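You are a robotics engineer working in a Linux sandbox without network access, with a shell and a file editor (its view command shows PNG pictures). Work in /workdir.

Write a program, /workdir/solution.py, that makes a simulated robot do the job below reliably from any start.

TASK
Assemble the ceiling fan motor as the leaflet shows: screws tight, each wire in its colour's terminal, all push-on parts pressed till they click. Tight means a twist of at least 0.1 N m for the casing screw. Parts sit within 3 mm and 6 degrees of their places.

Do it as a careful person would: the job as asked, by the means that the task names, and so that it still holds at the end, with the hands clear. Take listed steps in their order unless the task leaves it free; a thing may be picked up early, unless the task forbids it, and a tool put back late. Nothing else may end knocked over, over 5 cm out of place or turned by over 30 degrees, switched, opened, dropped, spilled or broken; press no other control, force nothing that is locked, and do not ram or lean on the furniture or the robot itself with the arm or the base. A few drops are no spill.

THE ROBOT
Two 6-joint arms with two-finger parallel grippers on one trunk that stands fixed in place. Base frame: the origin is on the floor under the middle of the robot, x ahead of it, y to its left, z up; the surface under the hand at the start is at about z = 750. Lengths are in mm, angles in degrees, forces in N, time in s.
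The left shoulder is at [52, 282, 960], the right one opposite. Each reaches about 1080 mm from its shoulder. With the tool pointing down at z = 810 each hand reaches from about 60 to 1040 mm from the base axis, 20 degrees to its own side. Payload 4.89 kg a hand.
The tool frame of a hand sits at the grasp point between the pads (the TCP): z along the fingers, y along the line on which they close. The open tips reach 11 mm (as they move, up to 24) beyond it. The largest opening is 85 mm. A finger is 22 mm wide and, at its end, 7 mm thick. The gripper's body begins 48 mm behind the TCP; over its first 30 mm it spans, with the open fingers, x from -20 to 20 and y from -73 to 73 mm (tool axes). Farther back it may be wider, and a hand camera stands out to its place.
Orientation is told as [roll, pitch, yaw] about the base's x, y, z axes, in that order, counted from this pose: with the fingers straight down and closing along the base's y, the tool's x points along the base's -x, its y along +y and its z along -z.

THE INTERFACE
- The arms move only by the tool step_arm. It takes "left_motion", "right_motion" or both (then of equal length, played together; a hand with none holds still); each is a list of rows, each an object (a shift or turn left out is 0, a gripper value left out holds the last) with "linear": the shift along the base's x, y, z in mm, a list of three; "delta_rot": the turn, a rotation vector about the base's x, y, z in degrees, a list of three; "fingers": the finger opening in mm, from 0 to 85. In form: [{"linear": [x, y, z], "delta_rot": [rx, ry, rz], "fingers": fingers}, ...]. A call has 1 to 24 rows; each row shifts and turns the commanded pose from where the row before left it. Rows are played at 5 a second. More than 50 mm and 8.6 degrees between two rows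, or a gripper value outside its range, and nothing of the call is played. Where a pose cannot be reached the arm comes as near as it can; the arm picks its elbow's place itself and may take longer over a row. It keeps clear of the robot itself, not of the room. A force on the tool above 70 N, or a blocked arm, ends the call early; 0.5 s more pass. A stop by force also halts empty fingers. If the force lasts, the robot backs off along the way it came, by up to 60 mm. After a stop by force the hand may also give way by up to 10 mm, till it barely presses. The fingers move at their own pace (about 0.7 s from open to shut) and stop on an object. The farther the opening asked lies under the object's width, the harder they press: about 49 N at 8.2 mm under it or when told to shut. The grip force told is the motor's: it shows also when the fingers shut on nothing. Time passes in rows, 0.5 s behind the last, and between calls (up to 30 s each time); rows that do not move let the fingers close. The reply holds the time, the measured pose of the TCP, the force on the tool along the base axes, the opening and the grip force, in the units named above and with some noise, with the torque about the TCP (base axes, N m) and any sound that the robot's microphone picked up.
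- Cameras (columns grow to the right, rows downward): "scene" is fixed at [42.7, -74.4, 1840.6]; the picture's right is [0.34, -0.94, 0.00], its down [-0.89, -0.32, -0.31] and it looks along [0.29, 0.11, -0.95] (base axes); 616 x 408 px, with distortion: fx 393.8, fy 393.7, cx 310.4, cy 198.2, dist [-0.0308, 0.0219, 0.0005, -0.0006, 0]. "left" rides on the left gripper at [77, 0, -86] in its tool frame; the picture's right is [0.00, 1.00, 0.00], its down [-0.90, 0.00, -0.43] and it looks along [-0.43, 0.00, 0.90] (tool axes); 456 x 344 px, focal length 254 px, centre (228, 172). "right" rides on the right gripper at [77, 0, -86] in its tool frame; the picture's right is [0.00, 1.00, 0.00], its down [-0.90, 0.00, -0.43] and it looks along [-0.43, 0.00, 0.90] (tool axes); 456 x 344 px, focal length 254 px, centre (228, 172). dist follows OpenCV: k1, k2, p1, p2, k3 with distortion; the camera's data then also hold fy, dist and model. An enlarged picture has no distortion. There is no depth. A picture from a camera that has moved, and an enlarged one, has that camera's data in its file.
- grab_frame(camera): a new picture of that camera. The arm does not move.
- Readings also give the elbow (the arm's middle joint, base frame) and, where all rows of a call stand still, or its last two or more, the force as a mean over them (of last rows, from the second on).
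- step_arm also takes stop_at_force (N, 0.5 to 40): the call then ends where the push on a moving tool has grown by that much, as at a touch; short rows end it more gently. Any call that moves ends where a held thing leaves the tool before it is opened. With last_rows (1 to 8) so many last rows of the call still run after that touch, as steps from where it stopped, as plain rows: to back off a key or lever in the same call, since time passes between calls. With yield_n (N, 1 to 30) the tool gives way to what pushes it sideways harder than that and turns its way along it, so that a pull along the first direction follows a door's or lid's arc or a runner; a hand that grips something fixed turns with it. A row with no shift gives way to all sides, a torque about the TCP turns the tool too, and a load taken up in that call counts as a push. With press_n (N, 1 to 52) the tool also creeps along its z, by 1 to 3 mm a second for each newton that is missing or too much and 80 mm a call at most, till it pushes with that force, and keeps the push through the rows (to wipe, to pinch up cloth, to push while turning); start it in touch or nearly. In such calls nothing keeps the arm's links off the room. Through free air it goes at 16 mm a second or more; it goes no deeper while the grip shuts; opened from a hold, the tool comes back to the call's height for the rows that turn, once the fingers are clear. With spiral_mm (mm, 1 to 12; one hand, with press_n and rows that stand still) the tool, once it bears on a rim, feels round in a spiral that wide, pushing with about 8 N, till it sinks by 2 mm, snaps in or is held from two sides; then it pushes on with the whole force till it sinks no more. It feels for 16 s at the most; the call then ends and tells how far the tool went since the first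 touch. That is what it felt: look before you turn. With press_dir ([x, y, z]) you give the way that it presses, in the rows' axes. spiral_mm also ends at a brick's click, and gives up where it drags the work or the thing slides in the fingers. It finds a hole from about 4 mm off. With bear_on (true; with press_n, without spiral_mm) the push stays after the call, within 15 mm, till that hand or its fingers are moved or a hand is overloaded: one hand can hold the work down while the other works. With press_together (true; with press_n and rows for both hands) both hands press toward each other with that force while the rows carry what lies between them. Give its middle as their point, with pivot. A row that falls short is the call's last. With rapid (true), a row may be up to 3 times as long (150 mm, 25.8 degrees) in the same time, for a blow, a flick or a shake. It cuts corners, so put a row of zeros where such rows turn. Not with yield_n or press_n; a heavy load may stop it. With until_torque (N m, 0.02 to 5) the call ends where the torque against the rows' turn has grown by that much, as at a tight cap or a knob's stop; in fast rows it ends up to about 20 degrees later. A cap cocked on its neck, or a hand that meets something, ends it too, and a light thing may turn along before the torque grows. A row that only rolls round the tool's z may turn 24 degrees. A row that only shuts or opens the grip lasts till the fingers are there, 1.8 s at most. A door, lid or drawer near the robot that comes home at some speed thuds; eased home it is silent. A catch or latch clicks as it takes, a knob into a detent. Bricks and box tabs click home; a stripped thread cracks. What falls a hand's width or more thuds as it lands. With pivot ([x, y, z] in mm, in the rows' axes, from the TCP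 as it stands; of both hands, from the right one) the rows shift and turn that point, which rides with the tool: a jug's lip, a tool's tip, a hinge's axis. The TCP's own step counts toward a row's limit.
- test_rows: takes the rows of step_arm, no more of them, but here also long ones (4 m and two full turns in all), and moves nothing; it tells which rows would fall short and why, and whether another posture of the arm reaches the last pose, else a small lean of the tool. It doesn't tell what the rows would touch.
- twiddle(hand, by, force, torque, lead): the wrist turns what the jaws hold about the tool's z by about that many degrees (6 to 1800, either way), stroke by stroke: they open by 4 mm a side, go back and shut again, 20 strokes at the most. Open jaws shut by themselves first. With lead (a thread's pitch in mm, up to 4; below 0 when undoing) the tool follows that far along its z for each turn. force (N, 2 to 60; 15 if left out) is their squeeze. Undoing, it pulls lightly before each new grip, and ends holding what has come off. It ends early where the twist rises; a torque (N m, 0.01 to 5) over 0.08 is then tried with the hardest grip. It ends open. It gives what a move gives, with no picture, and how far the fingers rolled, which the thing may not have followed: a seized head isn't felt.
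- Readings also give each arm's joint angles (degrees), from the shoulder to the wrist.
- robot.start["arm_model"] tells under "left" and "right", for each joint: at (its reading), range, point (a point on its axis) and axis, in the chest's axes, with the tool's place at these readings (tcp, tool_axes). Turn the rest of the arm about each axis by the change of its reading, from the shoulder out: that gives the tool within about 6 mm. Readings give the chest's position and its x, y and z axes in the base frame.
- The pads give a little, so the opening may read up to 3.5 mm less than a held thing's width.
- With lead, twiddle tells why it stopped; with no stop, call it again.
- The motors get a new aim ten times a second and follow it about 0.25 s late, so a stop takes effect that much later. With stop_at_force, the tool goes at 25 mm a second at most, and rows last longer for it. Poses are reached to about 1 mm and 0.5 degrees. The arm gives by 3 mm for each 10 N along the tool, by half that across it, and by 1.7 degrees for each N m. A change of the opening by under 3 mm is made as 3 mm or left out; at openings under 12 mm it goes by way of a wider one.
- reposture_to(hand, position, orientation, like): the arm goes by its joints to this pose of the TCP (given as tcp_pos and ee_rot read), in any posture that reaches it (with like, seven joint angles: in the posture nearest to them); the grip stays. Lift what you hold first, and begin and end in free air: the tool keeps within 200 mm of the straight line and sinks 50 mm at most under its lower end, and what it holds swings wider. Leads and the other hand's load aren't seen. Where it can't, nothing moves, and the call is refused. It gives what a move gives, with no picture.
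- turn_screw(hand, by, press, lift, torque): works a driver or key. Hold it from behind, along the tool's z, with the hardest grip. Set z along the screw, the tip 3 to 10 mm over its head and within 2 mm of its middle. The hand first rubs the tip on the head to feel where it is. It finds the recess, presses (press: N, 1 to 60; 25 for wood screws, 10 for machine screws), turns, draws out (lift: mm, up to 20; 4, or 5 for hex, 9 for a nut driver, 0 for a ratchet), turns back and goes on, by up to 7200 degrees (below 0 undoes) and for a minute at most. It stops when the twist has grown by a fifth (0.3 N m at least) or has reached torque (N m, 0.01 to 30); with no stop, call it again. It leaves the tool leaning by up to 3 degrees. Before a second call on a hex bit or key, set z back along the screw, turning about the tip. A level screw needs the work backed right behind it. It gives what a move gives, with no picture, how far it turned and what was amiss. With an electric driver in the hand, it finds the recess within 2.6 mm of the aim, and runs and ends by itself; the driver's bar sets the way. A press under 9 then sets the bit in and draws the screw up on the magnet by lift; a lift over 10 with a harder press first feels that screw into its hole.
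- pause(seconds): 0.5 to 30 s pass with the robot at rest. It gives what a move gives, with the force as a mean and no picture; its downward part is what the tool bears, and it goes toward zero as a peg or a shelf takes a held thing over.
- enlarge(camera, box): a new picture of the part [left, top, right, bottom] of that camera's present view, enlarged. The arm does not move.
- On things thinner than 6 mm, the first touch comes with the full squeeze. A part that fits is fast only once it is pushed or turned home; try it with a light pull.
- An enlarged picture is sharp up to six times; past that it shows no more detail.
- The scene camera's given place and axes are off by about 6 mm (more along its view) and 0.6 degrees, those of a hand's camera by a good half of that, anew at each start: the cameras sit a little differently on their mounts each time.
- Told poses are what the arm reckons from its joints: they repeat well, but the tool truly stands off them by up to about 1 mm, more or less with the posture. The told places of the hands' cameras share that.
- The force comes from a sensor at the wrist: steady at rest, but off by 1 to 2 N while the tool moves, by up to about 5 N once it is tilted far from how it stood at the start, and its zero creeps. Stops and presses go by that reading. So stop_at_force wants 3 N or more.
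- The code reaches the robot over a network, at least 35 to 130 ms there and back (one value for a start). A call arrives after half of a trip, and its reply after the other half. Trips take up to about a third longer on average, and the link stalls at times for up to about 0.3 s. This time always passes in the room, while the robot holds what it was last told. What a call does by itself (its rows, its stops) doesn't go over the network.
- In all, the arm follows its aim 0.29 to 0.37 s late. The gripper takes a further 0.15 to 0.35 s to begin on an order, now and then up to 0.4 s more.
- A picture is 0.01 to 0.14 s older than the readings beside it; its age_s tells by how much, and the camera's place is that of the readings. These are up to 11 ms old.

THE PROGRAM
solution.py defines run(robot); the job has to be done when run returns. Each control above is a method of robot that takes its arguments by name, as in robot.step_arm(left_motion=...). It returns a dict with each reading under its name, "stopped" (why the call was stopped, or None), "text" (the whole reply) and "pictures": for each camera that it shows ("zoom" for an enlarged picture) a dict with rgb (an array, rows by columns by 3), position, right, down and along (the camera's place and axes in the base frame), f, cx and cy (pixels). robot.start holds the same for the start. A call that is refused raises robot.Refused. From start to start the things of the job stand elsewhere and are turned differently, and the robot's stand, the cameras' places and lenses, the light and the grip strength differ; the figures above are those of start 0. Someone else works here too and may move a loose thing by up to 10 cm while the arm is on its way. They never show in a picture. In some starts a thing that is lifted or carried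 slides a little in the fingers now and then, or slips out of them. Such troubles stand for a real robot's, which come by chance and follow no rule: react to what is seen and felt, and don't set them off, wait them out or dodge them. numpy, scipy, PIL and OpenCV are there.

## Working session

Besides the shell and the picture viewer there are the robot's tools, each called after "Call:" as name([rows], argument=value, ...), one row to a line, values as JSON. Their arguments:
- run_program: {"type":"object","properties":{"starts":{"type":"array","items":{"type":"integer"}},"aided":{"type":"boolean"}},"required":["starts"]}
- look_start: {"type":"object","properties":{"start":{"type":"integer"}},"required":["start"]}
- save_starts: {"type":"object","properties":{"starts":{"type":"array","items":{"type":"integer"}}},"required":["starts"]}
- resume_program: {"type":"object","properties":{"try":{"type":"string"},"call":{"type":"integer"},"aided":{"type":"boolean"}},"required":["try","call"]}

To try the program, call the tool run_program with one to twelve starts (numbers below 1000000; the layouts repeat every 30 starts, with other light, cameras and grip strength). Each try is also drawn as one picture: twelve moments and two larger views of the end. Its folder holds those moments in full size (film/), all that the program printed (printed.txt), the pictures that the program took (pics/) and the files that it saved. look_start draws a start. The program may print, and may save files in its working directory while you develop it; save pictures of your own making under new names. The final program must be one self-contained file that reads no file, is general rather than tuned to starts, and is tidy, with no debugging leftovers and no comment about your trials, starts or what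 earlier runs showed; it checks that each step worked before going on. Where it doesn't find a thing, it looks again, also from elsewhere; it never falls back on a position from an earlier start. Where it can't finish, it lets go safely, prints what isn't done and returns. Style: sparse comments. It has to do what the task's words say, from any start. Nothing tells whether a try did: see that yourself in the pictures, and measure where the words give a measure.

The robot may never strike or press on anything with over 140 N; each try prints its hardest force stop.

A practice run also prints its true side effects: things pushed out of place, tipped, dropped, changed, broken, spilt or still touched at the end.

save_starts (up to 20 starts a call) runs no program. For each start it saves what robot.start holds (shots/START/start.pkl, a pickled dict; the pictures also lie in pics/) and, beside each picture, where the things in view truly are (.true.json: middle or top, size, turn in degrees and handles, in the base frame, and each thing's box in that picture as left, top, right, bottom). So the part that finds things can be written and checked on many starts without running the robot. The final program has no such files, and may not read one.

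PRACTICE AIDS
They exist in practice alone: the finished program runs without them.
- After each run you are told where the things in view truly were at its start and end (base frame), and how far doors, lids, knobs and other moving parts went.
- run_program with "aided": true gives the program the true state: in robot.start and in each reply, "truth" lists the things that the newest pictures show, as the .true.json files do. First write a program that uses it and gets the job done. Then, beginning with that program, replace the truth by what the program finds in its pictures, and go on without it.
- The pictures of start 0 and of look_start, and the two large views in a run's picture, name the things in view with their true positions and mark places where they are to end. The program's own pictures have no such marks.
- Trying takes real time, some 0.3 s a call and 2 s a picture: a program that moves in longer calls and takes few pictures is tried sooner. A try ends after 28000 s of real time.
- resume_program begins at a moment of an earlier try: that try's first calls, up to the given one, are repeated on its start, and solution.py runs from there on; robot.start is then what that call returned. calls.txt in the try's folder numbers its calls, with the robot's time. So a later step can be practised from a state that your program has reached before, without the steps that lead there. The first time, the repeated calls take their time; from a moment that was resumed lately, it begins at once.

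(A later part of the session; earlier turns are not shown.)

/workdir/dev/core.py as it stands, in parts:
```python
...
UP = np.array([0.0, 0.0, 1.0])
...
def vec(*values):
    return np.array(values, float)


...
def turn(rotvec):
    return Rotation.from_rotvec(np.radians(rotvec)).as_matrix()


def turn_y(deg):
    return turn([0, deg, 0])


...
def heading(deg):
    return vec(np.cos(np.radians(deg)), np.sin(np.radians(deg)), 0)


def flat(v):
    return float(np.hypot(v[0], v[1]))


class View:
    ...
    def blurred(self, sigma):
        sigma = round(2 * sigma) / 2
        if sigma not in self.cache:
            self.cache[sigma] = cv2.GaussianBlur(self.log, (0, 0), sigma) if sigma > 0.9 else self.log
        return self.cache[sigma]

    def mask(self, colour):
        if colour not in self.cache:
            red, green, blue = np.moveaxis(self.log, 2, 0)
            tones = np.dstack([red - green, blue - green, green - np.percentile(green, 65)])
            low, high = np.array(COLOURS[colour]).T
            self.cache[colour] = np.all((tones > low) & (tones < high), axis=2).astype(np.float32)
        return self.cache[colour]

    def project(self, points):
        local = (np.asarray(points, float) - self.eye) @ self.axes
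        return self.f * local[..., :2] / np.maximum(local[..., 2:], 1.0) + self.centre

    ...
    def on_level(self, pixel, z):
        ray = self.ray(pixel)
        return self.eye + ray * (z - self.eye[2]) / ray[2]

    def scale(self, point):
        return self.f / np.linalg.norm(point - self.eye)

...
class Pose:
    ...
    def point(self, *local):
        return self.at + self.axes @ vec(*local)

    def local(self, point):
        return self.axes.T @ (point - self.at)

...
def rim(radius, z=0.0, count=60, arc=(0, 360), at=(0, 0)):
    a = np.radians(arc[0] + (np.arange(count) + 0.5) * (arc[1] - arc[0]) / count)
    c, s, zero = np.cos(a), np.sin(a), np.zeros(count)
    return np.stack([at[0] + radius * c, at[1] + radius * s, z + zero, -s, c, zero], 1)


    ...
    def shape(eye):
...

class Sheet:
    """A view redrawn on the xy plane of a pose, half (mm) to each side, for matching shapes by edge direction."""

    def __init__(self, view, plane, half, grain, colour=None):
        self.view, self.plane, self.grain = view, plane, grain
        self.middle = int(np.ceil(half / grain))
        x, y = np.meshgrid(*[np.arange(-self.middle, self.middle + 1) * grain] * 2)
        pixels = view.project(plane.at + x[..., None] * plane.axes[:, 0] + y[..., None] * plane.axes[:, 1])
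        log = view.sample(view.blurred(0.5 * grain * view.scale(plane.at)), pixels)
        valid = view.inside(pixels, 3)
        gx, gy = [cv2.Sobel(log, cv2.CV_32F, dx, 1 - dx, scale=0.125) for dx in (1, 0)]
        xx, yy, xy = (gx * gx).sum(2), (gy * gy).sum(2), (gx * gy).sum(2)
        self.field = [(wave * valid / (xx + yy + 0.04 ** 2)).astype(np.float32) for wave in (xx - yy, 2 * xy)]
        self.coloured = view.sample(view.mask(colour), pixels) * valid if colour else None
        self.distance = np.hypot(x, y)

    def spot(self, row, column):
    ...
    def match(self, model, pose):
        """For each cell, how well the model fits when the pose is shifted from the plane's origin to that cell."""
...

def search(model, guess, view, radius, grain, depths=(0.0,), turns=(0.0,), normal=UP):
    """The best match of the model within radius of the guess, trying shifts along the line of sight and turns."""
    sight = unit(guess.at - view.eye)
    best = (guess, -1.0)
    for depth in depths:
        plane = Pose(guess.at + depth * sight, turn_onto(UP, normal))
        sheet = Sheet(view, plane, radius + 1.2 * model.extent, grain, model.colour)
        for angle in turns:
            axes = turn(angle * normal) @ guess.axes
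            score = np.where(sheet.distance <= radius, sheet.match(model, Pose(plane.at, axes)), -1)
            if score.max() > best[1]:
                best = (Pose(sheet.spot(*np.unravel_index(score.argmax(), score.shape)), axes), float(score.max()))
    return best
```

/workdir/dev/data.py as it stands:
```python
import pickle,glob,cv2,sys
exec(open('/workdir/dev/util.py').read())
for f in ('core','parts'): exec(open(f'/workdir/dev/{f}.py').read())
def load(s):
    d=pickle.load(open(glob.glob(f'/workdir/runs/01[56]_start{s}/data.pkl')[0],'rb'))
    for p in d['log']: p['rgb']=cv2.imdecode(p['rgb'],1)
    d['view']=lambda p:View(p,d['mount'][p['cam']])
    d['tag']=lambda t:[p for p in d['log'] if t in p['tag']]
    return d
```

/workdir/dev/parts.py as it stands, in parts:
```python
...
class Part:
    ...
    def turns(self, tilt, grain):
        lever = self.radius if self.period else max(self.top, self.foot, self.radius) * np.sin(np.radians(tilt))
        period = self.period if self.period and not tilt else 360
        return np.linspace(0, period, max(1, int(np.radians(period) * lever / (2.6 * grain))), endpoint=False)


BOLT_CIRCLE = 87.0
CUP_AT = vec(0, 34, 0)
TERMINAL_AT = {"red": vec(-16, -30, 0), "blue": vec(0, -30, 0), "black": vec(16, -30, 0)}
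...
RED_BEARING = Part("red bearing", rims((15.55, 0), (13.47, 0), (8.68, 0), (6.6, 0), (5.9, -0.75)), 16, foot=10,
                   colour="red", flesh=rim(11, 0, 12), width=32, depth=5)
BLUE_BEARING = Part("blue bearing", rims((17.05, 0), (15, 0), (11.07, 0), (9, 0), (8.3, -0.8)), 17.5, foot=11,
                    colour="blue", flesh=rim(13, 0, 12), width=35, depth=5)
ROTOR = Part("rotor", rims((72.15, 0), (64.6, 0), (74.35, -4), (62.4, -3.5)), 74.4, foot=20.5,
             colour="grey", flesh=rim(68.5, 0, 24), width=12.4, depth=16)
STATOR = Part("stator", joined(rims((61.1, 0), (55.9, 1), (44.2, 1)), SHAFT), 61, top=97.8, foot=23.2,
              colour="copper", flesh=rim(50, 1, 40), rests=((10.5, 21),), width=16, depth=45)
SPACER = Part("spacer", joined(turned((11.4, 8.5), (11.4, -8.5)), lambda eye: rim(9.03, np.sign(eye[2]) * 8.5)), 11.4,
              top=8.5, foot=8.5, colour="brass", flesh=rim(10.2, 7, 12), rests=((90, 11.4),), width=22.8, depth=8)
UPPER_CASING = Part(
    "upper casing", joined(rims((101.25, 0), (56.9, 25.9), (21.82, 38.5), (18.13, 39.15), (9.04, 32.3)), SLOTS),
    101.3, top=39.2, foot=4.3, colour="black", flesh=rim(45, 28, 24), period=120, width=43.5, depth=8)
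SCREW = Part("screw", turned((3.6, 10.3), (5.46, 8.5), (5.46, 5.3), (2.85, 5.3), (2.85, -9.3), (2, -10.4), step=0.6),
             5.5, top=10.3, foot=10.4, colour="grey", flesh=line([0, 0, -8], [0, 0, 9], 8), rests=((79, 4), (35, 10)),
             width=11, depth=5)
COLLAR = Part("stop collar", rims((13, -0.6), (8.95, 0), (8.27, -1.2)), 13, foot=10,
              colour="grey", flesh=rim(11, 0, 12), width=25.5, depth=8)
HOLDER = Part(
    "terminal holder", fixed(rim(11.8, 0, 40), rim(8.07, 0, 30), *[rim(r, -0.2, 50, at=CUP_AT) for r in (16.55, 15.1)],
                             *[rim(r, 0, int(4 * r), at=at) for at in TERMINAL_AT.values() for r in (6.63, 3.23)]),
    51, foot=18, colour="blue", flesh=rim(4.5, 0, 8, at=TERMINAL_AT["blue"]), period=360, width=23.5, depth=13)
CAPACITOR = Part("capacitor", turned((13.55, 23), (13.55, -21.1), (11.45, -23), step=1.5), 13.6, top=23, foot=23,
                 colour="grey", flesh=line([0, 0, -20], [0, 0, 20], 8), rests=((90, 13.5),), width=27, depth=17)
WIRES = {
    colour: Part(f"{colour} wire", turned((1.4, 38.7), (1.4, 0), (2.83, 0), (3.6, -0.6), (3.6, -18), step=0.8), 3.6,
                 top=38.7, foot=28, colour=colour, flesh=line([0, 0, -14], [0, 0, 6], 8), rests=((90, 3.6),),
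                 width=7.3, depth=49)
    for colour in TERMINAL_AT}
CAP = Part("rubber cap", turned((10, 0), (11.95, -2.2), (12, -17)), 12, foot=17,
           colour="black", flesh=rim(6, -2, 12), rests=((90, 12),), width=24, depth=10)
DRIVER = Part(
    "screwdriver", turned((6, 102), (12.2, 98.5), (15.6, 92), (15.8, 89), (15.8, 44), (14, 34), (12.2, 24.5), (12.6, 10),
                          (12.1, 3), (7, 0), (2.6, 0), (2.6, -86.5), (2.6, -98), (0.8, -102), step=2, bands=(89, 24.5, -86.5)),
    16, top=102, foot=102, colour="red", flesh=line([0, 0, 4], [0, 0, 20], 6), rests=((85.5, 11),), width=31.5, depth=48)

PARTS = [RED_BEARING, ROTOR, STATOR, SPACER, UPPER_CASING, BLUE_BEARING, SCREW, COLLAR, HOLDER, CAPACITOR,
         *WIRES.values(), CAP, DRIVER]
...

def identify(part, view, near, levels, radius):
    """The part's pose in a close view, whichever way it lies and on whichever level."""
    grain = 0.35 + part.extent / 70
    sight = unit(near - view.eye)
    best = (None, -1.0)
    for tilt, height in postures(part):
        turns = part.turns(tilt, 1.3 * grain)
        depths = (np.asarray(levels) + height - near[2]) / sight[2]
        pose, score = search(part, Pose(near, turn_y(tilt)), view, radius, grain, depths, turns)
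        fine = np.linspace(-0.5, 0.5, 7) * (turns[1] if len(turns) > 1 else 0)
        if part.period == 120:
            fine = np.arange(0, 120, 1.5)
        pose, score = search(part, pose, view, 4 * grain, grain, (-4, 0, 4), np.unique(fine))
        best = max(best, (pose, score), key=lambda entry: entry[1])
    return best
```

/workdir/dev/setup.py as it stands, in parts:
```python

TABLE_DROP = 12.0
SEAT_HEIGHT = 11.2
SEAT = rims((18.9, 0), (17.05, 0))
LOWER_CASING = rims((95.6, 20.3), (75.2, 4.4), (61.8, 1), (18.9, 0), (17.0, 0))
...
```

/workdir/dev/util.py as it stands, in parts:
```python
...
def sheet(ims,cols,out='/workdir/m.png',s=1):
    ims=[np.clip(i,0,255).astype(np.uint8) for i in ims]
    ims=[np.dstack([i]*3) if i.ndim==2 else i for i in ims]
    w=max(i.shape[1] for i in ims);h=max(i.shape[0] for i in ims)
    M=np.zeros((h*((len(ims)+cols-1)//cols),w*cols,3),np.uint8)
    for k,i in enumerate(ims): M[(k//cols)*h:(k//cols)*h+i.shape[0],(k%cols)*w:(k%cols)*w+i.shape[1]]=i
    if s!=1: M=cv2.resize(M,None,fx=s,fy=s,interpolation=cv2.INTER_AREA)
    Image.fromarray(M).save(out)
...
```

```bash
cat /tmp/a.txt /tmp/b.txt; nproc; top -bn1 | head -12
```

```text
red bearing 0.3s 0:#0 0.93 /0.38[ -26. -410.] | 1:#0 0.95 /0.40[  54. -416.] | 2:#0 0.95 /0.38[  54. -416.] | 3:#0 0.95 /0.41[  54. -416.] | 4:#0 0.95 /0.39[  54. -416.] | 5:#0 0.93 /0.39[  54. -414.] | 6:#0 0.94 /0.38[  55. -416.] | 7:#0 0.95 /0.39[  55. -414.] | 8:#0 0.94 /0.41[ -24. -408.] | 9:#0 0.94 /0.38[  54. -415.]
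rotor 0.7s 0:#1 0.61 /0.68[ 50. 357.] | 1:#2 0.61 /0.78[3. 5.] | 2:#2 0.61 /0.81[ 1. -6.] | 3:#2 0.62 /0.82[4. 6.] | 4:#1 0.57 /0.83[3. 6.] | 5:#1 0.61 /0.76[ 29. 313.] | 6:#1 0.61 /0.66[ 34. 340.] | 7:#2 0.63 /0.77[6. 6.] | 8:#1 0.58 /0.79[ 25. 281.] | 9:#0 0.62 /0.61[ 46. 365.]
stator 3.0s 0:#0 0.31 | 1:#0 0.39 | 2:#0 0.32 | 3:#0 0.35 | 4:#0 0.30 | 5:#0 0.38 | 6:#0 0.33 | 7:#0 0.43 | 8:#0 0.29 | 9:#0 0.34
spacer 15.6s 0:#0 0.89 /0.82[-188.  -64.] | 1:#0 0.92 /0.76[-107.   -5.] | 2:#0 0.94 /0.71[-119.    1.] | 3:#0 0.92 /0.73[-101.    6.] | 4:#0 0.95 /0.76[-107.    5.] | 5:#0 0.88 /0.75[-109.   -5.] | 6:#0 0.92 /0.84[-159.  -75.] | 7:#0 0.85 /0.84[-193.  -61.] | 8:#0 0.87 /0.75[-108.   -5.] | 9:#0 0.76 /0.74[-107.    5.]
upper casing 8.1s 0:#0 0.58 /0.19[-242. -186.] | 1:#0 0.61 /0.18[41. -3.] | 2:#0 0.60 /0.17[43. -3.] | 3:#0 0.59 /0.18[41. -7.] | 4:#0 0.58 /0.18[ 40. -12.] | 5:#0 0.59 /0.19[-198. -233.] | 6:#0 0.59 /0.17[44. -0.] | 7:#0 0.61 /0.20[-247. -154.] | 8:#0 0.63 /0.18[40. -6.] | 9:#0 0.55 /0.19[42. -6.]
blue bearing 0.2s 0:#0 0.97 | 1:#0 0.97 | 2:#0 0.97 | 3:#0 0.98 | 4:#0 0.97 | 5:#0 0.97 | 6:#0 0.97 | 7:#0 0.97 | 8:#0 0.97 | 9:#0 0.97
stop collar 1.0s 0:#0 0.96 /0.91[-149.  276.] | 1:#0 0.96 /0.88[-156.  -31.] | 2:#0 0.96 /0.85[-148.  -31.] | 3:#0 0.97 /0.88[-161.   10.] | 4:#0 0.96 /0.90[-160.  -72.] | 5:#0 0.96 /0.90[-162.  -72.] | 6:#0 0.96 /0.91[-150.  275.] | 7:#0 0.96 /0.90[-193.  -66.] | 8:#0 0.96 /0.91[-150.  276.] | 9:#0 0.96 /0.90[-160.  -72.]
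terminal holder 6.9s 0:#0 0.78 /0.29[-236. -102.] | 1:#0 0.82 /0.30[-153.  311.] | 2:#0 0.78 /0.35[-88. -35.] | 3:#0 0.80 /0.39[-121.  -40.] | 4:#0 0.79 /0.35[-145. -133.] | 5:#0 0.81 /0.36[-150. -135.] | 6:#0 0.81 /0.34[-146. -134.] | 7:#0 0.80 /0.34[-228.  -13.] | 8:#0 0.80 /0.34[-146. -133.] | 9:#0 0.79 /0.31[-148. -135.]
screw 28.9s 0:#12 0.59,#29 0.43,#49 0.35 /0.89[-52.  67.] | 1:#16 0.52,#36 0.42,#56 0.35,#72 0.32 /0.91[-35.  67.] | 2:#19 0.54,#42 0.41,#43 0.41,#58 0.37 /0.89[-51.  66.] | 3:#23 0.45,#26 0.44 /0.90[-51.  67.] | 4:#32 0.47,#42 0.42,#56 0.36,#113 0.24 /0.90[90. 12.] | 5:#14 0.54,#36 0.43,#42 0.40 /0.89[-40. -65.] | 6:#15 0.51,#28 0.45,#52 0.35,#106 0.27 /0.90[ 86. -14.] | 7:#26 0.47,#30 0.45,#37 0.43 /0.90[-35.  67.] | 8:#29 0.46,#35 0.42,#42 0.40,#79 0.31,#80 0.31 /0.90[-39. -65.] | 9:#10 0.58,#37 0.41,#55 0.36 /0.89[90. 13.]
red wire 16.4s 0:#1 0.56 /0.62[ -14. -409.] | 1:#2 0.47 /0.65[ -15. -409.] | 2:#2 0.47 /0.65[ -14. -408.] | 3:#2 0.53 /0.62[ -15. -409.] | 4:#1 0.55 /0.60[ -13. -408.] | 5:#1 0.57 /0.61[ -13. -404.] | 6:#2 0.50 /0.62[ -13. -409.] | 7:#2 0.54 /0.63[ -13. -407.] | 8:#2 0.49 /0.62[ -13. -403.] | 9:#2 0.50 /0.64[ -13. -408.]
blue wire 9.0s 0:#0 0.59 /0.42[-214.  -71.] | 1:#0 0.59 /0.37[-133.  -37.] | 2:#0 0.62 /0.36[-126.  -46.] | 3:#0 0.60 /0.36[-139.  -29.] | 4:#0 0.64 /0.40[-158.  -95.] | 5:#0 0.61 /0.41[-154.  -92.] | 6:#0 0.62 /0.41[-157.  -95.] | 7:#0 0.62 /0.42[-210.  -51.] | 8:#0 0.59 /0.40[-159.  -94.] | 9:#0 0.60 /0.40[-152.  -92.]
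2
top - 06:11:34 up  2:57,  0 users,  load average: 2.06, 1.84, 1.09
Tasks: 85 total, 3 running, 82 sleep, 0 d-sleep, 0 stopped, 0 zombie
%Cpu(s): 97.6 us,  2.4 sy,  0.0 ni,  0.0 id,  0.0 wa,  0.0 hi,  0.0 si,  0.0 st 
MiB Mem :   3984.7 total,   2786.3 free,   1065.7 used,    353.3 buff/cache     
MiB Swap:      0.0 total,      0.0 free,      0.0 used.   2919.0 avail Mem 

  PID USER      PR  NI    VIRT    RES    SHR S  %CPU  %MEM     TIME+ COMMAND
 2689 agent     20   0  834408 432288  58008 R 102.7  10.6  10:50.89 python3.13
 2688 agent     20   0  821972 419904  57968 R  97.8  10.3  10:51.69 python3.13
    1 root      10 -10   64984  12896   9900 S   0.0   0.3   0:25.28 process_a+
    2 root      20   0       0      0      0 S   0.0   0.0   0:00.00 kthreadd
    3 root      20   0       0      0      0 S   0.0   0.0   0:00.00 pool_work+
```

```bash
cd /workdir && kill -- -$(cat /tmp/bash_jobs.1000/7512038f6658/pid); cat /tmp/a.txt /tmp/b.txt | tail -4; python3 - <<'E'
s=open('dev/core.py').read()
s=s.replace('''        self.distance = np.hypot(x, y)
''','''        self.x, self.y = x, y
''')
s=s.replace('''def search(model, guess, view, radius, grain, depths=(0.0,), turns=(0.0,), normal=UP):
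    """The best match of the model within radius of the guess, trying shifts along the line of sight and turns."""''','''def search(model, guess, view, radius, grain, depths=(0.0,), turns=(0.0,), normal=UP, barred=()):
    """The best match of the model within radius of the guess and outside the barred discs,
    trying shifts along the line of sight and turns."""''')
s=s.replace('''        for angle in turns:
            axes = turn(angle * normal) @ guess.axes
            score = np.where(sheet.distance <= radius, sheet.match(model, Pose(plane.at, axes)), -1)
''','''        allowed = np.hypot(sheet.x, sheet.y) <= radius
        for middle, size in barred:
            if flat(middle - plane.at) < radius + size:
                allowed &= np.hypot(sheet.x + plane.at[0] - middle[0], sheet.y + plane.at[1] - middle[1]) > size
        for angle in turns if allowed.any() else ():
            axes = turn(angle * normal) @ guess.axes
            score = np.where(allowed, sheet.match(model, Pose(plane.at, axes)), -1)
''')
s=s.replace("half = 0","half = 0")
open('dev/core.py','w').write(s)
s=open('dev/parts.py').read()
a=s.index('PARTS = ['); b=s.index('def identify')
s=s[:a]+'''# The most distinctive first: each one found rules out its place for the rest.
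PARTS = [BLUE_BEARING, RED_BEARING, HOLDER, UPPER_CASING, STATOR, DRIVER, ROTOR, COLLAR, CAPACITOR, CAP, SPACER,
         *WIRES.values(), SCREW]


def postures(part):
    return ((0, part.foot), *part.rests)


def outline(part, pose):
    """Upright cylinders that hold the part: top middle and radius."""
    if part is STATOR:
        return [(pose.point(0, 0, 8), 63), (pose.point(0, 0, 50), 10), (pose.point(0, 0, part.top), 10)]
    if part is UPPER_CASING:
        return [(pose.at, 102), (pose.point(0, 0, 27), 79), (pose.point(0, 0, part.top), 22)]
    if part is HOLDER:
        return [(pose.at, 13), (pose.point(*CUP_AT), 17), *[(pose.point(*at), 10) for at in TERMINAL_AT.values()]]
    if pose.tilt < 20:
        return [(pose.point(0, 0, part.top), part.radius)]
    heights = np.linspace(-part.foot, part.top, int((part.top + part.foot) / max(part.radius, 6)) + 2)
    sizes = np.where((heights < -5) & (part is DRIVER), 5, part.radius)
    inward = np.clip(heights, 0.5 * sizes - part.foot, part.top - 0.5 * sizes)
    return [(pose.point(0, 0, z) + size * UP, size) for z, size in zip(inward, sizes)]


def spot(part, views, board, barred, ways):
    """Places in far views that look like the part lying in one of these ways, the likeliest first."""
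    grain = max(0.9, part.extent / 30)
    found = []
    for view in views:
        coloured = view.mask(part.colour)
        for tilt, height in ways:
            rise = (part.top + part.foot) * np.cos(np.radians(tilt)) if part.radius < 50 else 10
            radius = np.clip(900 * grain / max(rise, 1), 25, 40 + 2 * part.extent)
            stride = 1.35 * radius * view.f / (view.eye[2] - board.at[2])
            for pixel in np.stack(np.meshgrid(*[np.linspace(0, n, 2 * int(n / stride + 1) + 1)[1::2]
                                                for n in view.size]), -1).reshape(-1, 2):
                guess = Pose(view.on_level(pixel, board.at[2] + height), turn_y(tilt))
                margin = (radius + 0.7 * part.extent) * view.scale(guess.at)
                (left, top), (right, bottom) = np.maximum(pixel - margin, 0).astype(int), (pixel + margin).astype(int)
                if on_table(board.local(guess.at), radius) and coloured[top:bottom, left:right].sum() > 20:
                    found.append(search(part, guess, view, radius, grain, turns=part.turns(tilt, grain), barred=barred))
    places = []
    for pose, score in sorted(found, key=lambda entry: -entry[1]):
        if score > 0.2 and on_table(board.local(pose.at), 0) and all(
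                flat(pose.at - other.at) > 0.7 * part.extent + 8 for other, _ in places):
            places.append((pose, score))
    return places


def on_table(local, margin):
    return -248 - margin < local[0] < 260 + margin and abs(local[1]) < 560 + margin


'''+s[b:]
open('dev/parts.py','w').write(s)
E
cat > dev/t5.py <<'E'
exec(open('/workdir/dev/data.py').read())
import time
cv2.setNumThreads(1)
NAME={'red bearing':'red-sealed','blue bearing':'blue-sealed','upper casing':'upper','screw':'casing screw','rubber cap':'shaft cap'}
def key(p): return NAME.get(p.name,p.name)
for s in map(int,sys.argv[1:]):
    d=load(s); views=[d['view'](p) for p in d['tag']('survey')]; board=Pose(d['seats']['left']-11*UP); barred=[(board.at,98)]; out=[]
    for part in PARTS:
        t0=time.time()
        tr=[vec(*t['centre']) for t in d['T'] if key(part) in t['name']]
        if part is DRIVER: tr=[d['seats']['left']+[-35,-405,0]]
        ways=postures(part) if part in (SCREW,SPACER,CAPACITOR) else part.rests if part is DRIVER else postures(part)[:1]
        pl=spot(part,views,board,barred,ways)
        good=[(i,sc) for i,(p,sc) in enumerate(pl) if any(flat(p.at-q)<17 for q in tr)]
        bad=[(sc,(p.at-board.at)[:2].round(),round(p.tilt)) for i,(p,sc) in enumerate(pl) if not any(flat(p.at-q)<17 for q in tr)]
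        out.append(f"{part.name} "+','.join(f'#{i} {sc:.2f}' for i,sc in good)+''.join(f' /{b[0]:.2f}{b[1]}{b[2]}' for b in bad[:4 if part is SCREW else 1])+f' {time.time()-t0:.0f}s')
        if pl and part is not SCREW: barred+=[(at,r+3) for at,r in outline(part,pl[0][0])]
    print(s,' | '.join(out),flush=True)
E
(timeout 500 python3 dev/t5.py 0 1 2 3 4 > /tmp/a.txt 2>&1 &  timeout 500 python3 dev/t5.py 5 6 7 8 9 > /tmp/b.txt 2>&1; wait); cat /tmp/a.txt /tmp/b.txt
```

```text
terminal holder 6.9s 0:#0 0.78 /0.29[-236. -102.] | 1:#0 0.82 /0.30[-153.  311.] | 2:#0 0.78 /0.35[-88. -35.] | 3:#0 0.80 /0.39[-121.  -40.] | 4:#0 0.79 /0.35[-145. -133.] | 5:#0 0.81 /0.36[-150. -135.] | 6:#0 0.81 /0.34[-146. -134.] | 7:#0 0.80 /0.34[-228.  -13.] | 8:#0 0.80 /0.34[-146. -133.] | 9:#0 0.79 /0.31[-148. -135.]
screw 28.9s 0:#12 0.59,#29 0.43,#49 0.35 /0.89[-52.  67.] | 1:#16 0.52,#36 0.42,#56 0.35,#72 0.32 /0.91[-35.  67.] | 2:#19 0.54,#42 0.41,#43 0.41,#58 0.37 /0.89[-51.  66.] | 3:#23 0.45,#26 0.44 /0.90[-51.  67.] | 4:#32 0.47,#42 0.42,#56 0.36,#113 0.24 /0.90[90. 12.] | 5:#14 0.54,#36 0.43,#42 0.40 /0.89[-40. -65.] | 6:#15 0.51,#28 0.45,#52 0.35,#106 0.27 /0.90[ 86. -14.] | 7:#26 0.47,#30 0.45,#37 0.43 /0.90[-35.  67.] | 8:#29 0.46,#35 0.42,#42 0.40,#79 0.31,#80 0.31 /0.90[-39. -65.] | 9:#10 0.58,#37 0.41,#55 0.36 /0.89[90. 13.]
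red wire 16.4s 0:#1 0.56 /0.62[ -14. -409.] | 1:#2 0.47 /0.65[ -15. -409.] | 2:#2 0.47 /0.65[ -14. -408.] | 3:#2 0.53 /0.62[ -15. -409.] | 4:#1 0.55 /0.60[ -13. -408.] | 5:#1 0.57 /0.61[ -13. -404.] | 6:#2 0.50 /0.62[ -13. -409.] | 7:#2 0.54 /0.63[ -13. -407.] | 8:#2 0.49 /0.62[ -13. -403.] | 9:#2 0.50 /0.64[ -13. -408.]
blue wire 9.0s 0:#0 0.59 /0.42[-214.  -71.] | 1:#0 0.59 /0.37[-133.  -37.] | 2:#0 0.62 /0.36[-126.  -46.] | 3:#0 0.60 /0.36[-139.  -29.] | 4:#0 0.64 /0.40[-158.  -95.] | 5:#0 0.61 /0.41[-154.  -92.] | 6:#0 0.62 /0.41[-157.  -95.] | 7:#0 0.62 /0.42[-210.  -51.] | 8:#0 0.59 /0.40[-159.  -94.] | 9:#0 0.60 /0.40[-152.  -92.]
0 blue bearing #0 0.97 0s | red bearing #0 0.93 /0.38[ -26. -410.]0 0s | terminal holder #0 0.79 /0.26[-153.  312.]0 8s | upper casing #0 0.56 3s | stator #0 0.22 0s | screwdriver #1 0.42 /0.43[-227.  -58.]86 9s | rotor #0 0.61 1s | stop collar #0 0.96 /0.64[ 138. -391.]0 2s | capacitor #0 0.83 /0.51[-216.  -11.]90 61s | rubber cap #0 0.90 /0.39[-200.  309.]0 2s | spacer #0 0.89 /0.74[-103.    4.]90 21s | red wire #0 0.54 /0.37[  65. -393.]0 1s | blue wire #0 0.60 0s | black wire #0 0.68 /0.49[-230.  385.]0 3s | screw #5 0.59,#15 0.41,#27 0.35,#39 0.28 /0.81[-40. -93.]35 /0.79[-40.  91.]35 /0.71[64. 80.]35 /0.65[-103.   11.]35 34s
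1 blue bearing #0 0.97 0s | red bearing #0 0.95 /0.40[  54. -416.]0 0s | terminal holder #0 0.80 /0.30[-153.  312.]0 9s | upper casing #0 0.55 3s | stator #0 0.30 0s | screwdriver #0 0.42 /0.26[-124.  -67.]86 12s | rotor #0 0.61 1s | stop collar #0 0.96 /0.65[136. -83.]0 2s | capacitor #0 0.77 /0.54[-181.  -37.]0 66s | rubber cap #0 0.92 /0.61[-195.  124.]0 2s | spacer #0 0.92 /0.73[-102.   -7.]90 23s | red wire #0 0.45 /0.27[  62. -385.]0 1s | blue wire #0 0.59 0s | black wire #0 0.63 /0.48[-47.  96.]0 3s | screw #9 0.52,#13 0.43,#28 0.35,#43 0.31 /0.81[-40. -92.]35 /0.80[-38.  92.]35 /0.65[65. 80.]35 /0.59[ -33. -106.]79 36s
2 blue bearing #0 0.97 0s | red bearing #0 0.95 /0.38[  54. -416.]0 0s | terminal holder #0 0.78 /0.30[-154.  311.]0 8s | upper casing #0 0.59 3s | stator #0 0.26 0s | screwdriver #0 0.44 /0.32[-106.  -55.]86 12s | rotor #0 0.61 1s | stop collar #0 0.96 /0.60[ 155. -386.]0 2s | capacitor #0 0.79 /0.50[-183.  -13.]0 67s | rubber cap #1 0.89 /0.90[-205.  145.]0 2s | spacer  /0.72[-102.    4.]90 22s | red wire #0 0.50 1s | blue wire #0 0.63 0s | black wire #0 0.65 /0.54[-232.  220.]0 3s | screw #7 0.54,#20 0.41,#23 0.39,#26 0.37,#38 0.30 /0.82[-40. -92.]35 /0.80[-39.  92.]35 /0.68[65. 80.]35 /0.67[41. 98.]0 33s
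5 blue bearing #0 0.98 0s | red bearing #0 0.93 /0.39[  54. -414.]0 0s | terminal holder #0 0.80 /0.27[-154.  312.]0 7s | upper casing #0 0.60 /0.21[-197. -233.]0 3s | stator #0 0.25 0s | screwdriver #0 0.42 /0.23[-175. -123.]86 7s | rotor #0 0.61 1s | stop collar #0 0.96 /0.63[ 103. -347.]0 2s | capacitor #0 0.78 /0.49[-166.  -21.]0 61s | rubber cap #0 0.91 /0.38[-195.  311.]0 2s | spacer #0 0.88 /0.74[-103.    3.]90 21s | red wire #0 0.50 1s | blue wire #0 0.59 0s | black wire #0 0.64 /0.54[-99.   1.]0 3s | screw #7 0.54,#13 0.43,#16 0.40 /0.80[-40.  91.]35 /0.79[-41. -92.]35 /0.59[63. 81.]35 /0.58[ -34. -106.]79 35s
6 blue bearing #0 0.97 0s | red bearing #0 0.94 /0.39[  55. -417.]0 0s | terminal holder #0 0.81 /0.27[-154.  312.]0 7s | upper casing #0 0.54 3s | stator #0 0.30 0s | screwdriver #0 0.43 /0.38[-167. -123.]86 10s | rotor #0 0.62 1s | stop collar #0 0.96 /0.52[ 135. -337.]0 2s | capacitor #0 0.79 /0.55[-210.  -11.]90 64s | rubber cap #0 0.91 /0.39[-203.   11.]0 2s | spacer #0 0.92 /0.72[-103.    4.]90 23s | red wire #0 0.45 /0.29[  64. -387.]0 1s | blue wire #0 0.59 0s | black wire #0 0.64 /0.53[-115.  -18.]0 3s | screw #9 0.52,#12 0.45,#22 0.35,#49 0.27 /0.80[-41. -93.]35 /0.78[-39.  91.]35 /0.68[64. 80.]35 /0.60[ -34. -107.]79 36s
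7 blue bearing #0 0.97 0s | red bearing #0 0.95 /0.39[  55. -414.]0 0s | terminal holder #0 0.81 /0.29[-157.  308.]0 9s | upper casing #0 0.56 3s | stator #0 0.31 0s | screwdriver #1 0.42 /0.43[  49. -420.]86 10s | rotor #0 0.63 /0.20[-140.  387.]0 1s | stop collar #0 0.96 /0.64[ 104. -384.]0 2s | capacitor #0 0.72 /0.52[-218.  -12.]90 67s | rubber cap #0 0.92 /0.53[-156.  390.]0 2s | spacer #0 0.85 /0.73[-102.    5.]90 22s | red wire #0 0.57 /0.34[  67. -394.]0 1s | blue wire #0 0.63 0s | black wire #0 0.69 /0.54[-117.  -22.]0 3s | screw #10 0.47,#11 0.45,#14 0.43 /0.80[-41.  92.]35 /0.76[-41. -92.]35 /0.64[64. 81.]35 /0.61[-227.  -64.]79 33s
```

```bash
cd /workdir && python3 - <<'E'
s=open('dev/core.py').read()
s=s.replace('''def search(model, guess, view, radius, grain, depths=(0.0,), turns=(0.0,), normal=UP, barred=()):
    """The best match of the model within radius of the guess and outside the barred discs,
    trying shifts along the line of sight and turns."""''','''def search(model, guess, view, radius, grain, depths=(0.0,), turns=(0.0,), normal=UP):
    """The best match of the model within radius of the guess, trying shifts along the line of sight and turns."""''')
a=s.index("        allowed = np.hypot"); b=s.index("            if score.max()")
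s=s[:a]+'''        for angle in turns:
            axes = turn(angle * normal) @ guess.axes
            score = np.where(sheet.distance <= radius, sheet.match(model, Pose(plane.at, axes)), -1)
'''+s[b:]
s=s.replace("        self.x, self.y = x, y\n","        self.distance = np.hypot(x, y)\n")
a=s.index("        gx, gy = [cv2.Sobel(log"); b=s.index("        self.coloured = view.sample")
s=s[:a]+"        self.field = [wave * valid for wave in edge_field(log)]\n"+s[b:]
s=s.replace('''class Sheet:''','''def edge_field(log):
    """The edges' doubled direction as two pictures, about 1 long where an edge is clear."""
    gx, gy = [cv2.Sobel(log, cv2.CV_32F, dx, 1 - dx, scale=0.125) for dx in (1, 0)]
    xx, yy, xy = (gx * gx).sum(2), (gy * gy).sum(2), (gx * gy).sum(2)
    return [wave / (xx + yy + np.float32(0.04 ** 2)) for wave in (xx - yy, 2 * xy)]


class Sheet:''')
open('dev/core.py','w').write(s)
s=open('dev/parts.py').read()
s=s.replace('flesh=rim(6, -2, 12)','flesh=rim(10, -3, 12)').replace('CAPACITOR, CAP, SPACER,','CAPACITOR, SPACER, CAP,')
a=s.index('def spot('); b=s.index('def identify')
s=s[:a]+'''def open_ground(view, board, cylinders):
    """Where the view shows the table or the board rather than one of the cylinders."""
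    def paint(points, value):
        cv2.fillConvexPoly(mask, cv2.convexHull(np.clip(view.project(points), -5e3, 5e3).astype(np.int32)), value)

    mask = np.zeros(view.rgb.shape[:2], np.float32)
    below = board.local(view.eye)
    paint([board.point(np.clip(below[0] + x, -252, 260), np.clip(below[1] + y, -580, 580), -TABLE_DROP)
           for x in (-300, 300) for y in (-400, 400)], 1.0)
    for top, radius in cylinders:
        if flat(top - view.eye) < 500:
            paint(np.vstack([rim(radius + 2, z, 16, at=top)[:, :3] for z in (board.at[2], top[2])]), 0.0)
    return mask


def spot(part, views, board, cylinders):
    """Places in far views that look like the part, the likeliest first."""
    grain = max(0.9, part.extent / 30)
    knots = []
    for view in views:
        scale = view.f / (view.eye[2] - board.at[2])
        window = (int(2 * min(part.extent, 3 * part.radius) * scale) + 1,) * 2
        ground = open_ground(view, board, cylinders)
        a, b = [wave * ground for wave in edge_field(view.blurred(0.5 * grain * scale))]
        roundness = cv2.blur(np.hypot(a, b), window) - np.hypot(cv2.blur(a, window), cv2.blur(b, window))
        interest = roundness * np.minimum(cv2.blur(view.mask(part.colour) * ground, window), 0.15) * ground
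        for _ in range(8):
            _, value, _, pixel = cv2.minMaxLoc(interest)
            cv2.circle(interest, pixel, int(0.7 * window[0]), 0.0, -1)
            knots.append((value, view, pixel))
    found = []
    for value, view, pixel in sorted(knots, key=lambda knot: -knot[0])[:24 if part is SCREW else 10]:
        for tilt, height in postures(part) if value > 0 else ():
            guess = Pose(view.on_level(pixel, board.at[2] + height), turn_y(tilt))
            found.append(search(part, guess, view, 0.8 * part.extent + 3, grain, turns=part.turns(tilt, grain)))
    places = []
    for pose, score in sorted(found, key=lambda entry: -entry[1]):
        if score > 0.2 and all(flat(pose.at - other.at) > 0.7 * part.extent + 8 for other, _ in places):
            places.append((pose, score))
    return places


'''+s[b:]
s=s.replace("BOLT_CIRCLE = 87.0\n","TABLE_DROP = 12.0\nBOLT_CIRCLE = 87.0\n")
open('dev/parts.py','w').write(s)
s=open('dev/t5.py').read()
s=s.replace("barred=[(board.at,98)]","barred=[(board.at+31*UP,96)]+[(board.point(*(106*heading(a)+k*heading(a+90)+12*UP)),9) for a in (60,180,300) for k in (-11,0,11)]")
s=s.replace("pl=spot(part,views,board,barred,ways)","pl=spot(part,views+[d['view'](p) for p in d['tag']('find')] if part.extent>45 else views,board,barred)").replace("(at,r+3)","(at,r)")
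open('dev/t5.py','w').write(s)
E
(timeout 500 python3 dev/t5.py 0 1 2 3 4 > /tmp/a.txt 2>&1 &  timeout 500 python3 dev/t5.py 5 6 7 8 9 > /tmp/b.txt 2>&1; wait); cat /tmp/a.txt /tmp/b.txt
```

```text
0 blue bearing #0 0.97 0s | red bearing #0 0.93 /0.38[ -26. -411.]0 0s | terminal holder #0 0.79 /0.28[-235. -102.]0 3s | upper casing #0 0.58 1s | stator #0 0.31 1s | screwdriver #0 0.59 /0.37[  68. -419.]86 3s | rotor #0 0.98 0s | stop collar #0 0.96 /0.63[ 137. -392.]0 0s | capacitor #0 0.83 /0.47[-216.  -12.]90 2s | spacer #0 0.87 /0.48[-161.   91.]0 1s | rubber cap #0 0.91 /0.41[-242.  188.]90 1s | red wire #0 0.59 2s | blue wire #0 0.62 1s | black wire #0 0.68 /0.57[-235.  122.]90 3s | screw #0 0.59,#2 0.42,#4 0.34,#5 0.33,#7 0.29 /0.43[-221.  -55.]79 /0.39[-237. -141.]35 /0.31[-235. -235.]79 /0.29[-235.   65.]35 3s
1 blue bearing #0 0.97 0s | red bearing #0 0.95 /0.39[  53. -416.]0 0s | terminal holder #0 0.80 /0.28[-104.  -64.]0 3s | upper casing #0 0.60 /0.22[  43. -209.]0 1s | stator #0 0.42 1s | screwdriver #0 0.43 /0.35[  44. -423.]86 4s | rotor #0 0.99 /0.20[ 202. -240.]0 0s | stop collar #0 0.97 /0.64[136. -83.]0 0s | capacitor  /0.41[139. -82.]90 2s | spacer #0 0.92 /0.46[-159.   53.]0 1s | rubber cap  /0.38[-208. -303.]90 1s | red wire #0 0.51 /0.44[ -11. -394.]90 2s | blue wire #0 0.62 2s | black wire #0 0.65 /0.47[-235. -176.]90 3s | screw #0 0.50,#2 0.41,#3 0.35 /0.44[-206. -310.]79 /0.34[-204.  141.]79 /0.34[-236. -204.]79 /0.31[-238.  366.]79 2s
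2 blue bearing #0 0.97 0s | red bearing #0 0.95 /0.38[  54. -416.]0 0s | terminal holder #0 0.80 /0.36[-89. -35.]0 2s | upper casing #0 0.59 1s | stator #0 0.38 1s | screwdriver #0 0.46 /0.36[  48. -422.]86 3s | rotor #0 0.97 /0.22[ -98. -200.]0 0s | stop collar #0 0.96 /0.38[-195. -300.]0 0s | capacitor #0 0.78 /0.34[-206. -277.]90 2s | spacer #0 0.93 /0.46[-161.   92.]0 1s | rubber cap #0 0.89 /0.48[-151.  156.]0 1s | red wire #0 0.53 /0.48[ -11. -395.]90 2s | blue wire #0 0.63 2s | black wire #0 0.65 /0.57[-234.   33.]90 3s | screw #0 0.51,#1 0.48,#3 0.42,#5 0.39 /0.47[-207.  161.]79 /0.41[-234.   66.]35 /0.32[-235. -198.]79 /0.29[-243.  361.]79 2s
3 blue bearing #0 0.97 0s | red bearing #0 0.95 /0.41[  54. -416.]0 0s | terminal holder #0 0.80 /0.38[-120.  -41.]0 3s | upper casing #0 0.62 1s | stator #0 0.39 1s | screwdriver #0 0.42 /0.34[  47. -422.]86 4s | rotor #0 0.95 0s | stop collar #0 0.96 /0.61[ 161. -353.]0 0s | capacitor #0 0.83 /0.44[-216.  118.]90 2s | spacer #0 0.93 /0.47[-159.   90.]0 1s | rubber cap #0 0.90 /0.38[-150.  159.]0 1s | red wire #0 0.54 2s | blue wire #0 0.59 2s | black wire #0 0.65 /0.48[-207.  353.]90 3s | screw #0 0.45,#1 0.44,#2 0.38 /0.34[-233.   48.]35 /0.29[-241. -172.]79 /0.28[-220.  149.]35 /0.23[-201. -378.]79 2s
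4 blue bearing #0 0.98 0s | red bearing #0 0.95 /0.40[  54. -416.]0 0s | terminal holder #0 0.79 /0.35[-147. -133.]0 3s | upper casing #0 0.55 1s | stator #0 0.33 1s | screwdriver #0 0.43 /0.41[  45. -423.]86 4s | rotor #0 0.85 /0.23[ 210. -125.]0 0s | stop collar #0 0.96 /0.57[ 102. -383.]0 0s | capacitor #0 0.72 /0.62[-178.  220.]0 2s | spacer #0 0.94 /0.48[-162.   49.]90 1s | rubber cap #0 0.93 /0.45[-242.  197.]0 1s | red wire #0 0.57 /0.39[ -10. -394.]90 2s | blue wire #0 0.65 2s | black wire #0 0.64 /0.53[-207.   52.]90 3s | screw #3 0.45,#7 0.34 /0.72[-236. -227.]0 /0.63[-240.   65.]35 /0.60[-237.  193.]0 /0.36[-233.  -97.]35 2s
5 blue bearing #0 0.98 0s | red bearing #0 0.94 /0.39[  54. -414.]0 0s | terminal holder #0 0.80 /0.38[-151. -134.]0 2s | upper casing #0 0.60 1s | stator #0 0.44 1s | screwdriver #0 0.43 /0.32[  45. -422.]86 3s | rotor #0 0.67 0s | stop collar #0 0.96 /0.62[ 103. -347.]0 0s | capacitor #0 0.76 /0.42[ 100. -332.]0 2s | spacer #0 0.90 /0.46[-163.   44.]90 1s | rubber cap #0 0.92 /0.60[ -89. -200.]90 1s | red wire #0 0.57 /0.46[ -12. -393.]90 2s | blue wire #0 0.59 2s | black wire #0 0.64 /0.47[-208.  204.]90 3s | screw #0 0.54,#1 0.43,#3 0.37 /0.38[-236.   53.]35 /0.30[-246. -204.]79 2s
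6 blue bearing #0 0.97 0s | red bearing #0 0.94 /0.39[  55. -416.]0 0s | terminal holder #0 0.81 /0.35[-146. -134.]0 2s | upper casing #0 0.54 1s | stator #0 0.41 1s | screwdriver #0 0.45 /0.34[  68. -421.]86 4s | rotor #0 0.78 /0.20[ 196. -226.]0 0s | stop collar #0 0.96 /0.51[ 134. -337.]0 0s | capacitor #0 0.81 /0.43[ 126. -323.]0 2s | spacer #0 0.93 /0.46[-161.   91.]0 1s | rubber cap #0 0.92 /0.40[-220.  212.]90 2s | red wire #0 0.52 /0.28[  -8. -394.]90 2s | blue wire #0 0.64 1s | black wire #0 0.66 /0.52[-208.  221.]90 3s | screw #0 0.51,#1 0.42,#4 0.29 /0.35[-238. -223.]79 /0.30[-234.  356.]0 /0.28[-224.  -62.]79 /0.25[-228. -184.]35 2s
7 blue bearing #0 0.98 0s | red bearing #0 0.95 /0.39[  55. -414.]0 0s | terminal holder #0 0.78 /0.32[-230.  -14.]0 2s | upper casing #0 0.57 1s | stator #0 0.37 1s | screwdriver #0 0.46 /0.42[  48. -421.]86 3s | rotor #0 0.98 0s | stop collar #0 0.95 /0.62[ 104. -383.]0 0s | capacitor  /0.38[-167. -363.]0 2s | spacer #0 0.85 /0.53[ 106. -379.]90 1s | rubber cap #0 0.92 /0.40[-248.  201.]90 1s | red wire #0 0.57 /0.45[ -11. -393.]90 2s | blue wire #0 0.62 3s | black wire #0 0.68 /0.57[-234.  138.]90 3s | screw #0 0.45,#1 0.44,#2 0.42 /0.40[-236.   67.]35 /0.35[-238. -125.]35 /0.29[-236.  -93.]35 /0.28[-232.  148.]79 2s
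8 blue bearing #0 0.97 0s | red bearing #0 0.95 /0.41[ -24. -408.]0 0s | terminal holder #0 0.80 /0.35[-147. -133.]0 3s | upper casing #0 0.65 1s | stator #0 0.38 1s | screwdriver #0 0.45 /0.37[  46. -420.]86 3s | rotor #0 0.95 /0.21[245. 102.]0 0s | stop collar #0 0.96 /0.64[ 137. -370.]0 0s | capacitor #0 0.77 /0.41[-217.  218.]90 2s | spacer #0 0.88 /0.46[-163.   45.]90 1s | rubber cap #0 0.92 /0.45[-239.  -85.]90 1s | red wire #0 0.55 /0.46[ -16. -393.]90 2s | blue wire #0 0.63 2s | black wire #0 0.65 /0.60[-237.  -69.]90 3s | screw #0 0.50,#1 0.41,#2 0.41,#4 0.36,#10 0.27 /0.40[-236.   69.]35 /0.34[-221. -220.]79 /0.32[-220.  -63.]79 /0.29[-243.  365.]79 2s
9 blue bearing #0 0.97 0s | red bearing #0 0.94 /0.38[  54. -415.]0 0s | terminal holder #0 0.78 /0.34[-146. -133.]0 3s | upper casing #0 0.55 1s | stator #0 0.36 1s | screwdriver #0 0.45 /0.34[  46. -422.]86 4s | rotor #0 0.63 0s | stop collar #0 0.96 /0.63[ 139. -345.]0 0s | capacitor #0 0.71 /0.39[ 131. -330.]0 2s | spacer #0 0.81 /0.46[-159.   54.]0 1s | rubber cap #0 0.92 /0.40[-151.  159.]0 1s | red wire #0 0.52 2s | blue wire #0 0.64 2s | black wire #0 0.63 /0.56[-207.  135.]90 3s | screw #0 0.57,#2 0.44,#3 0.42,#4 0.37 /0.46[-244.  205.]35 /0.36[-234.   49.]35 /0.34[-233.  354.]35 /0.32[-245. -190.]79 2s
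```

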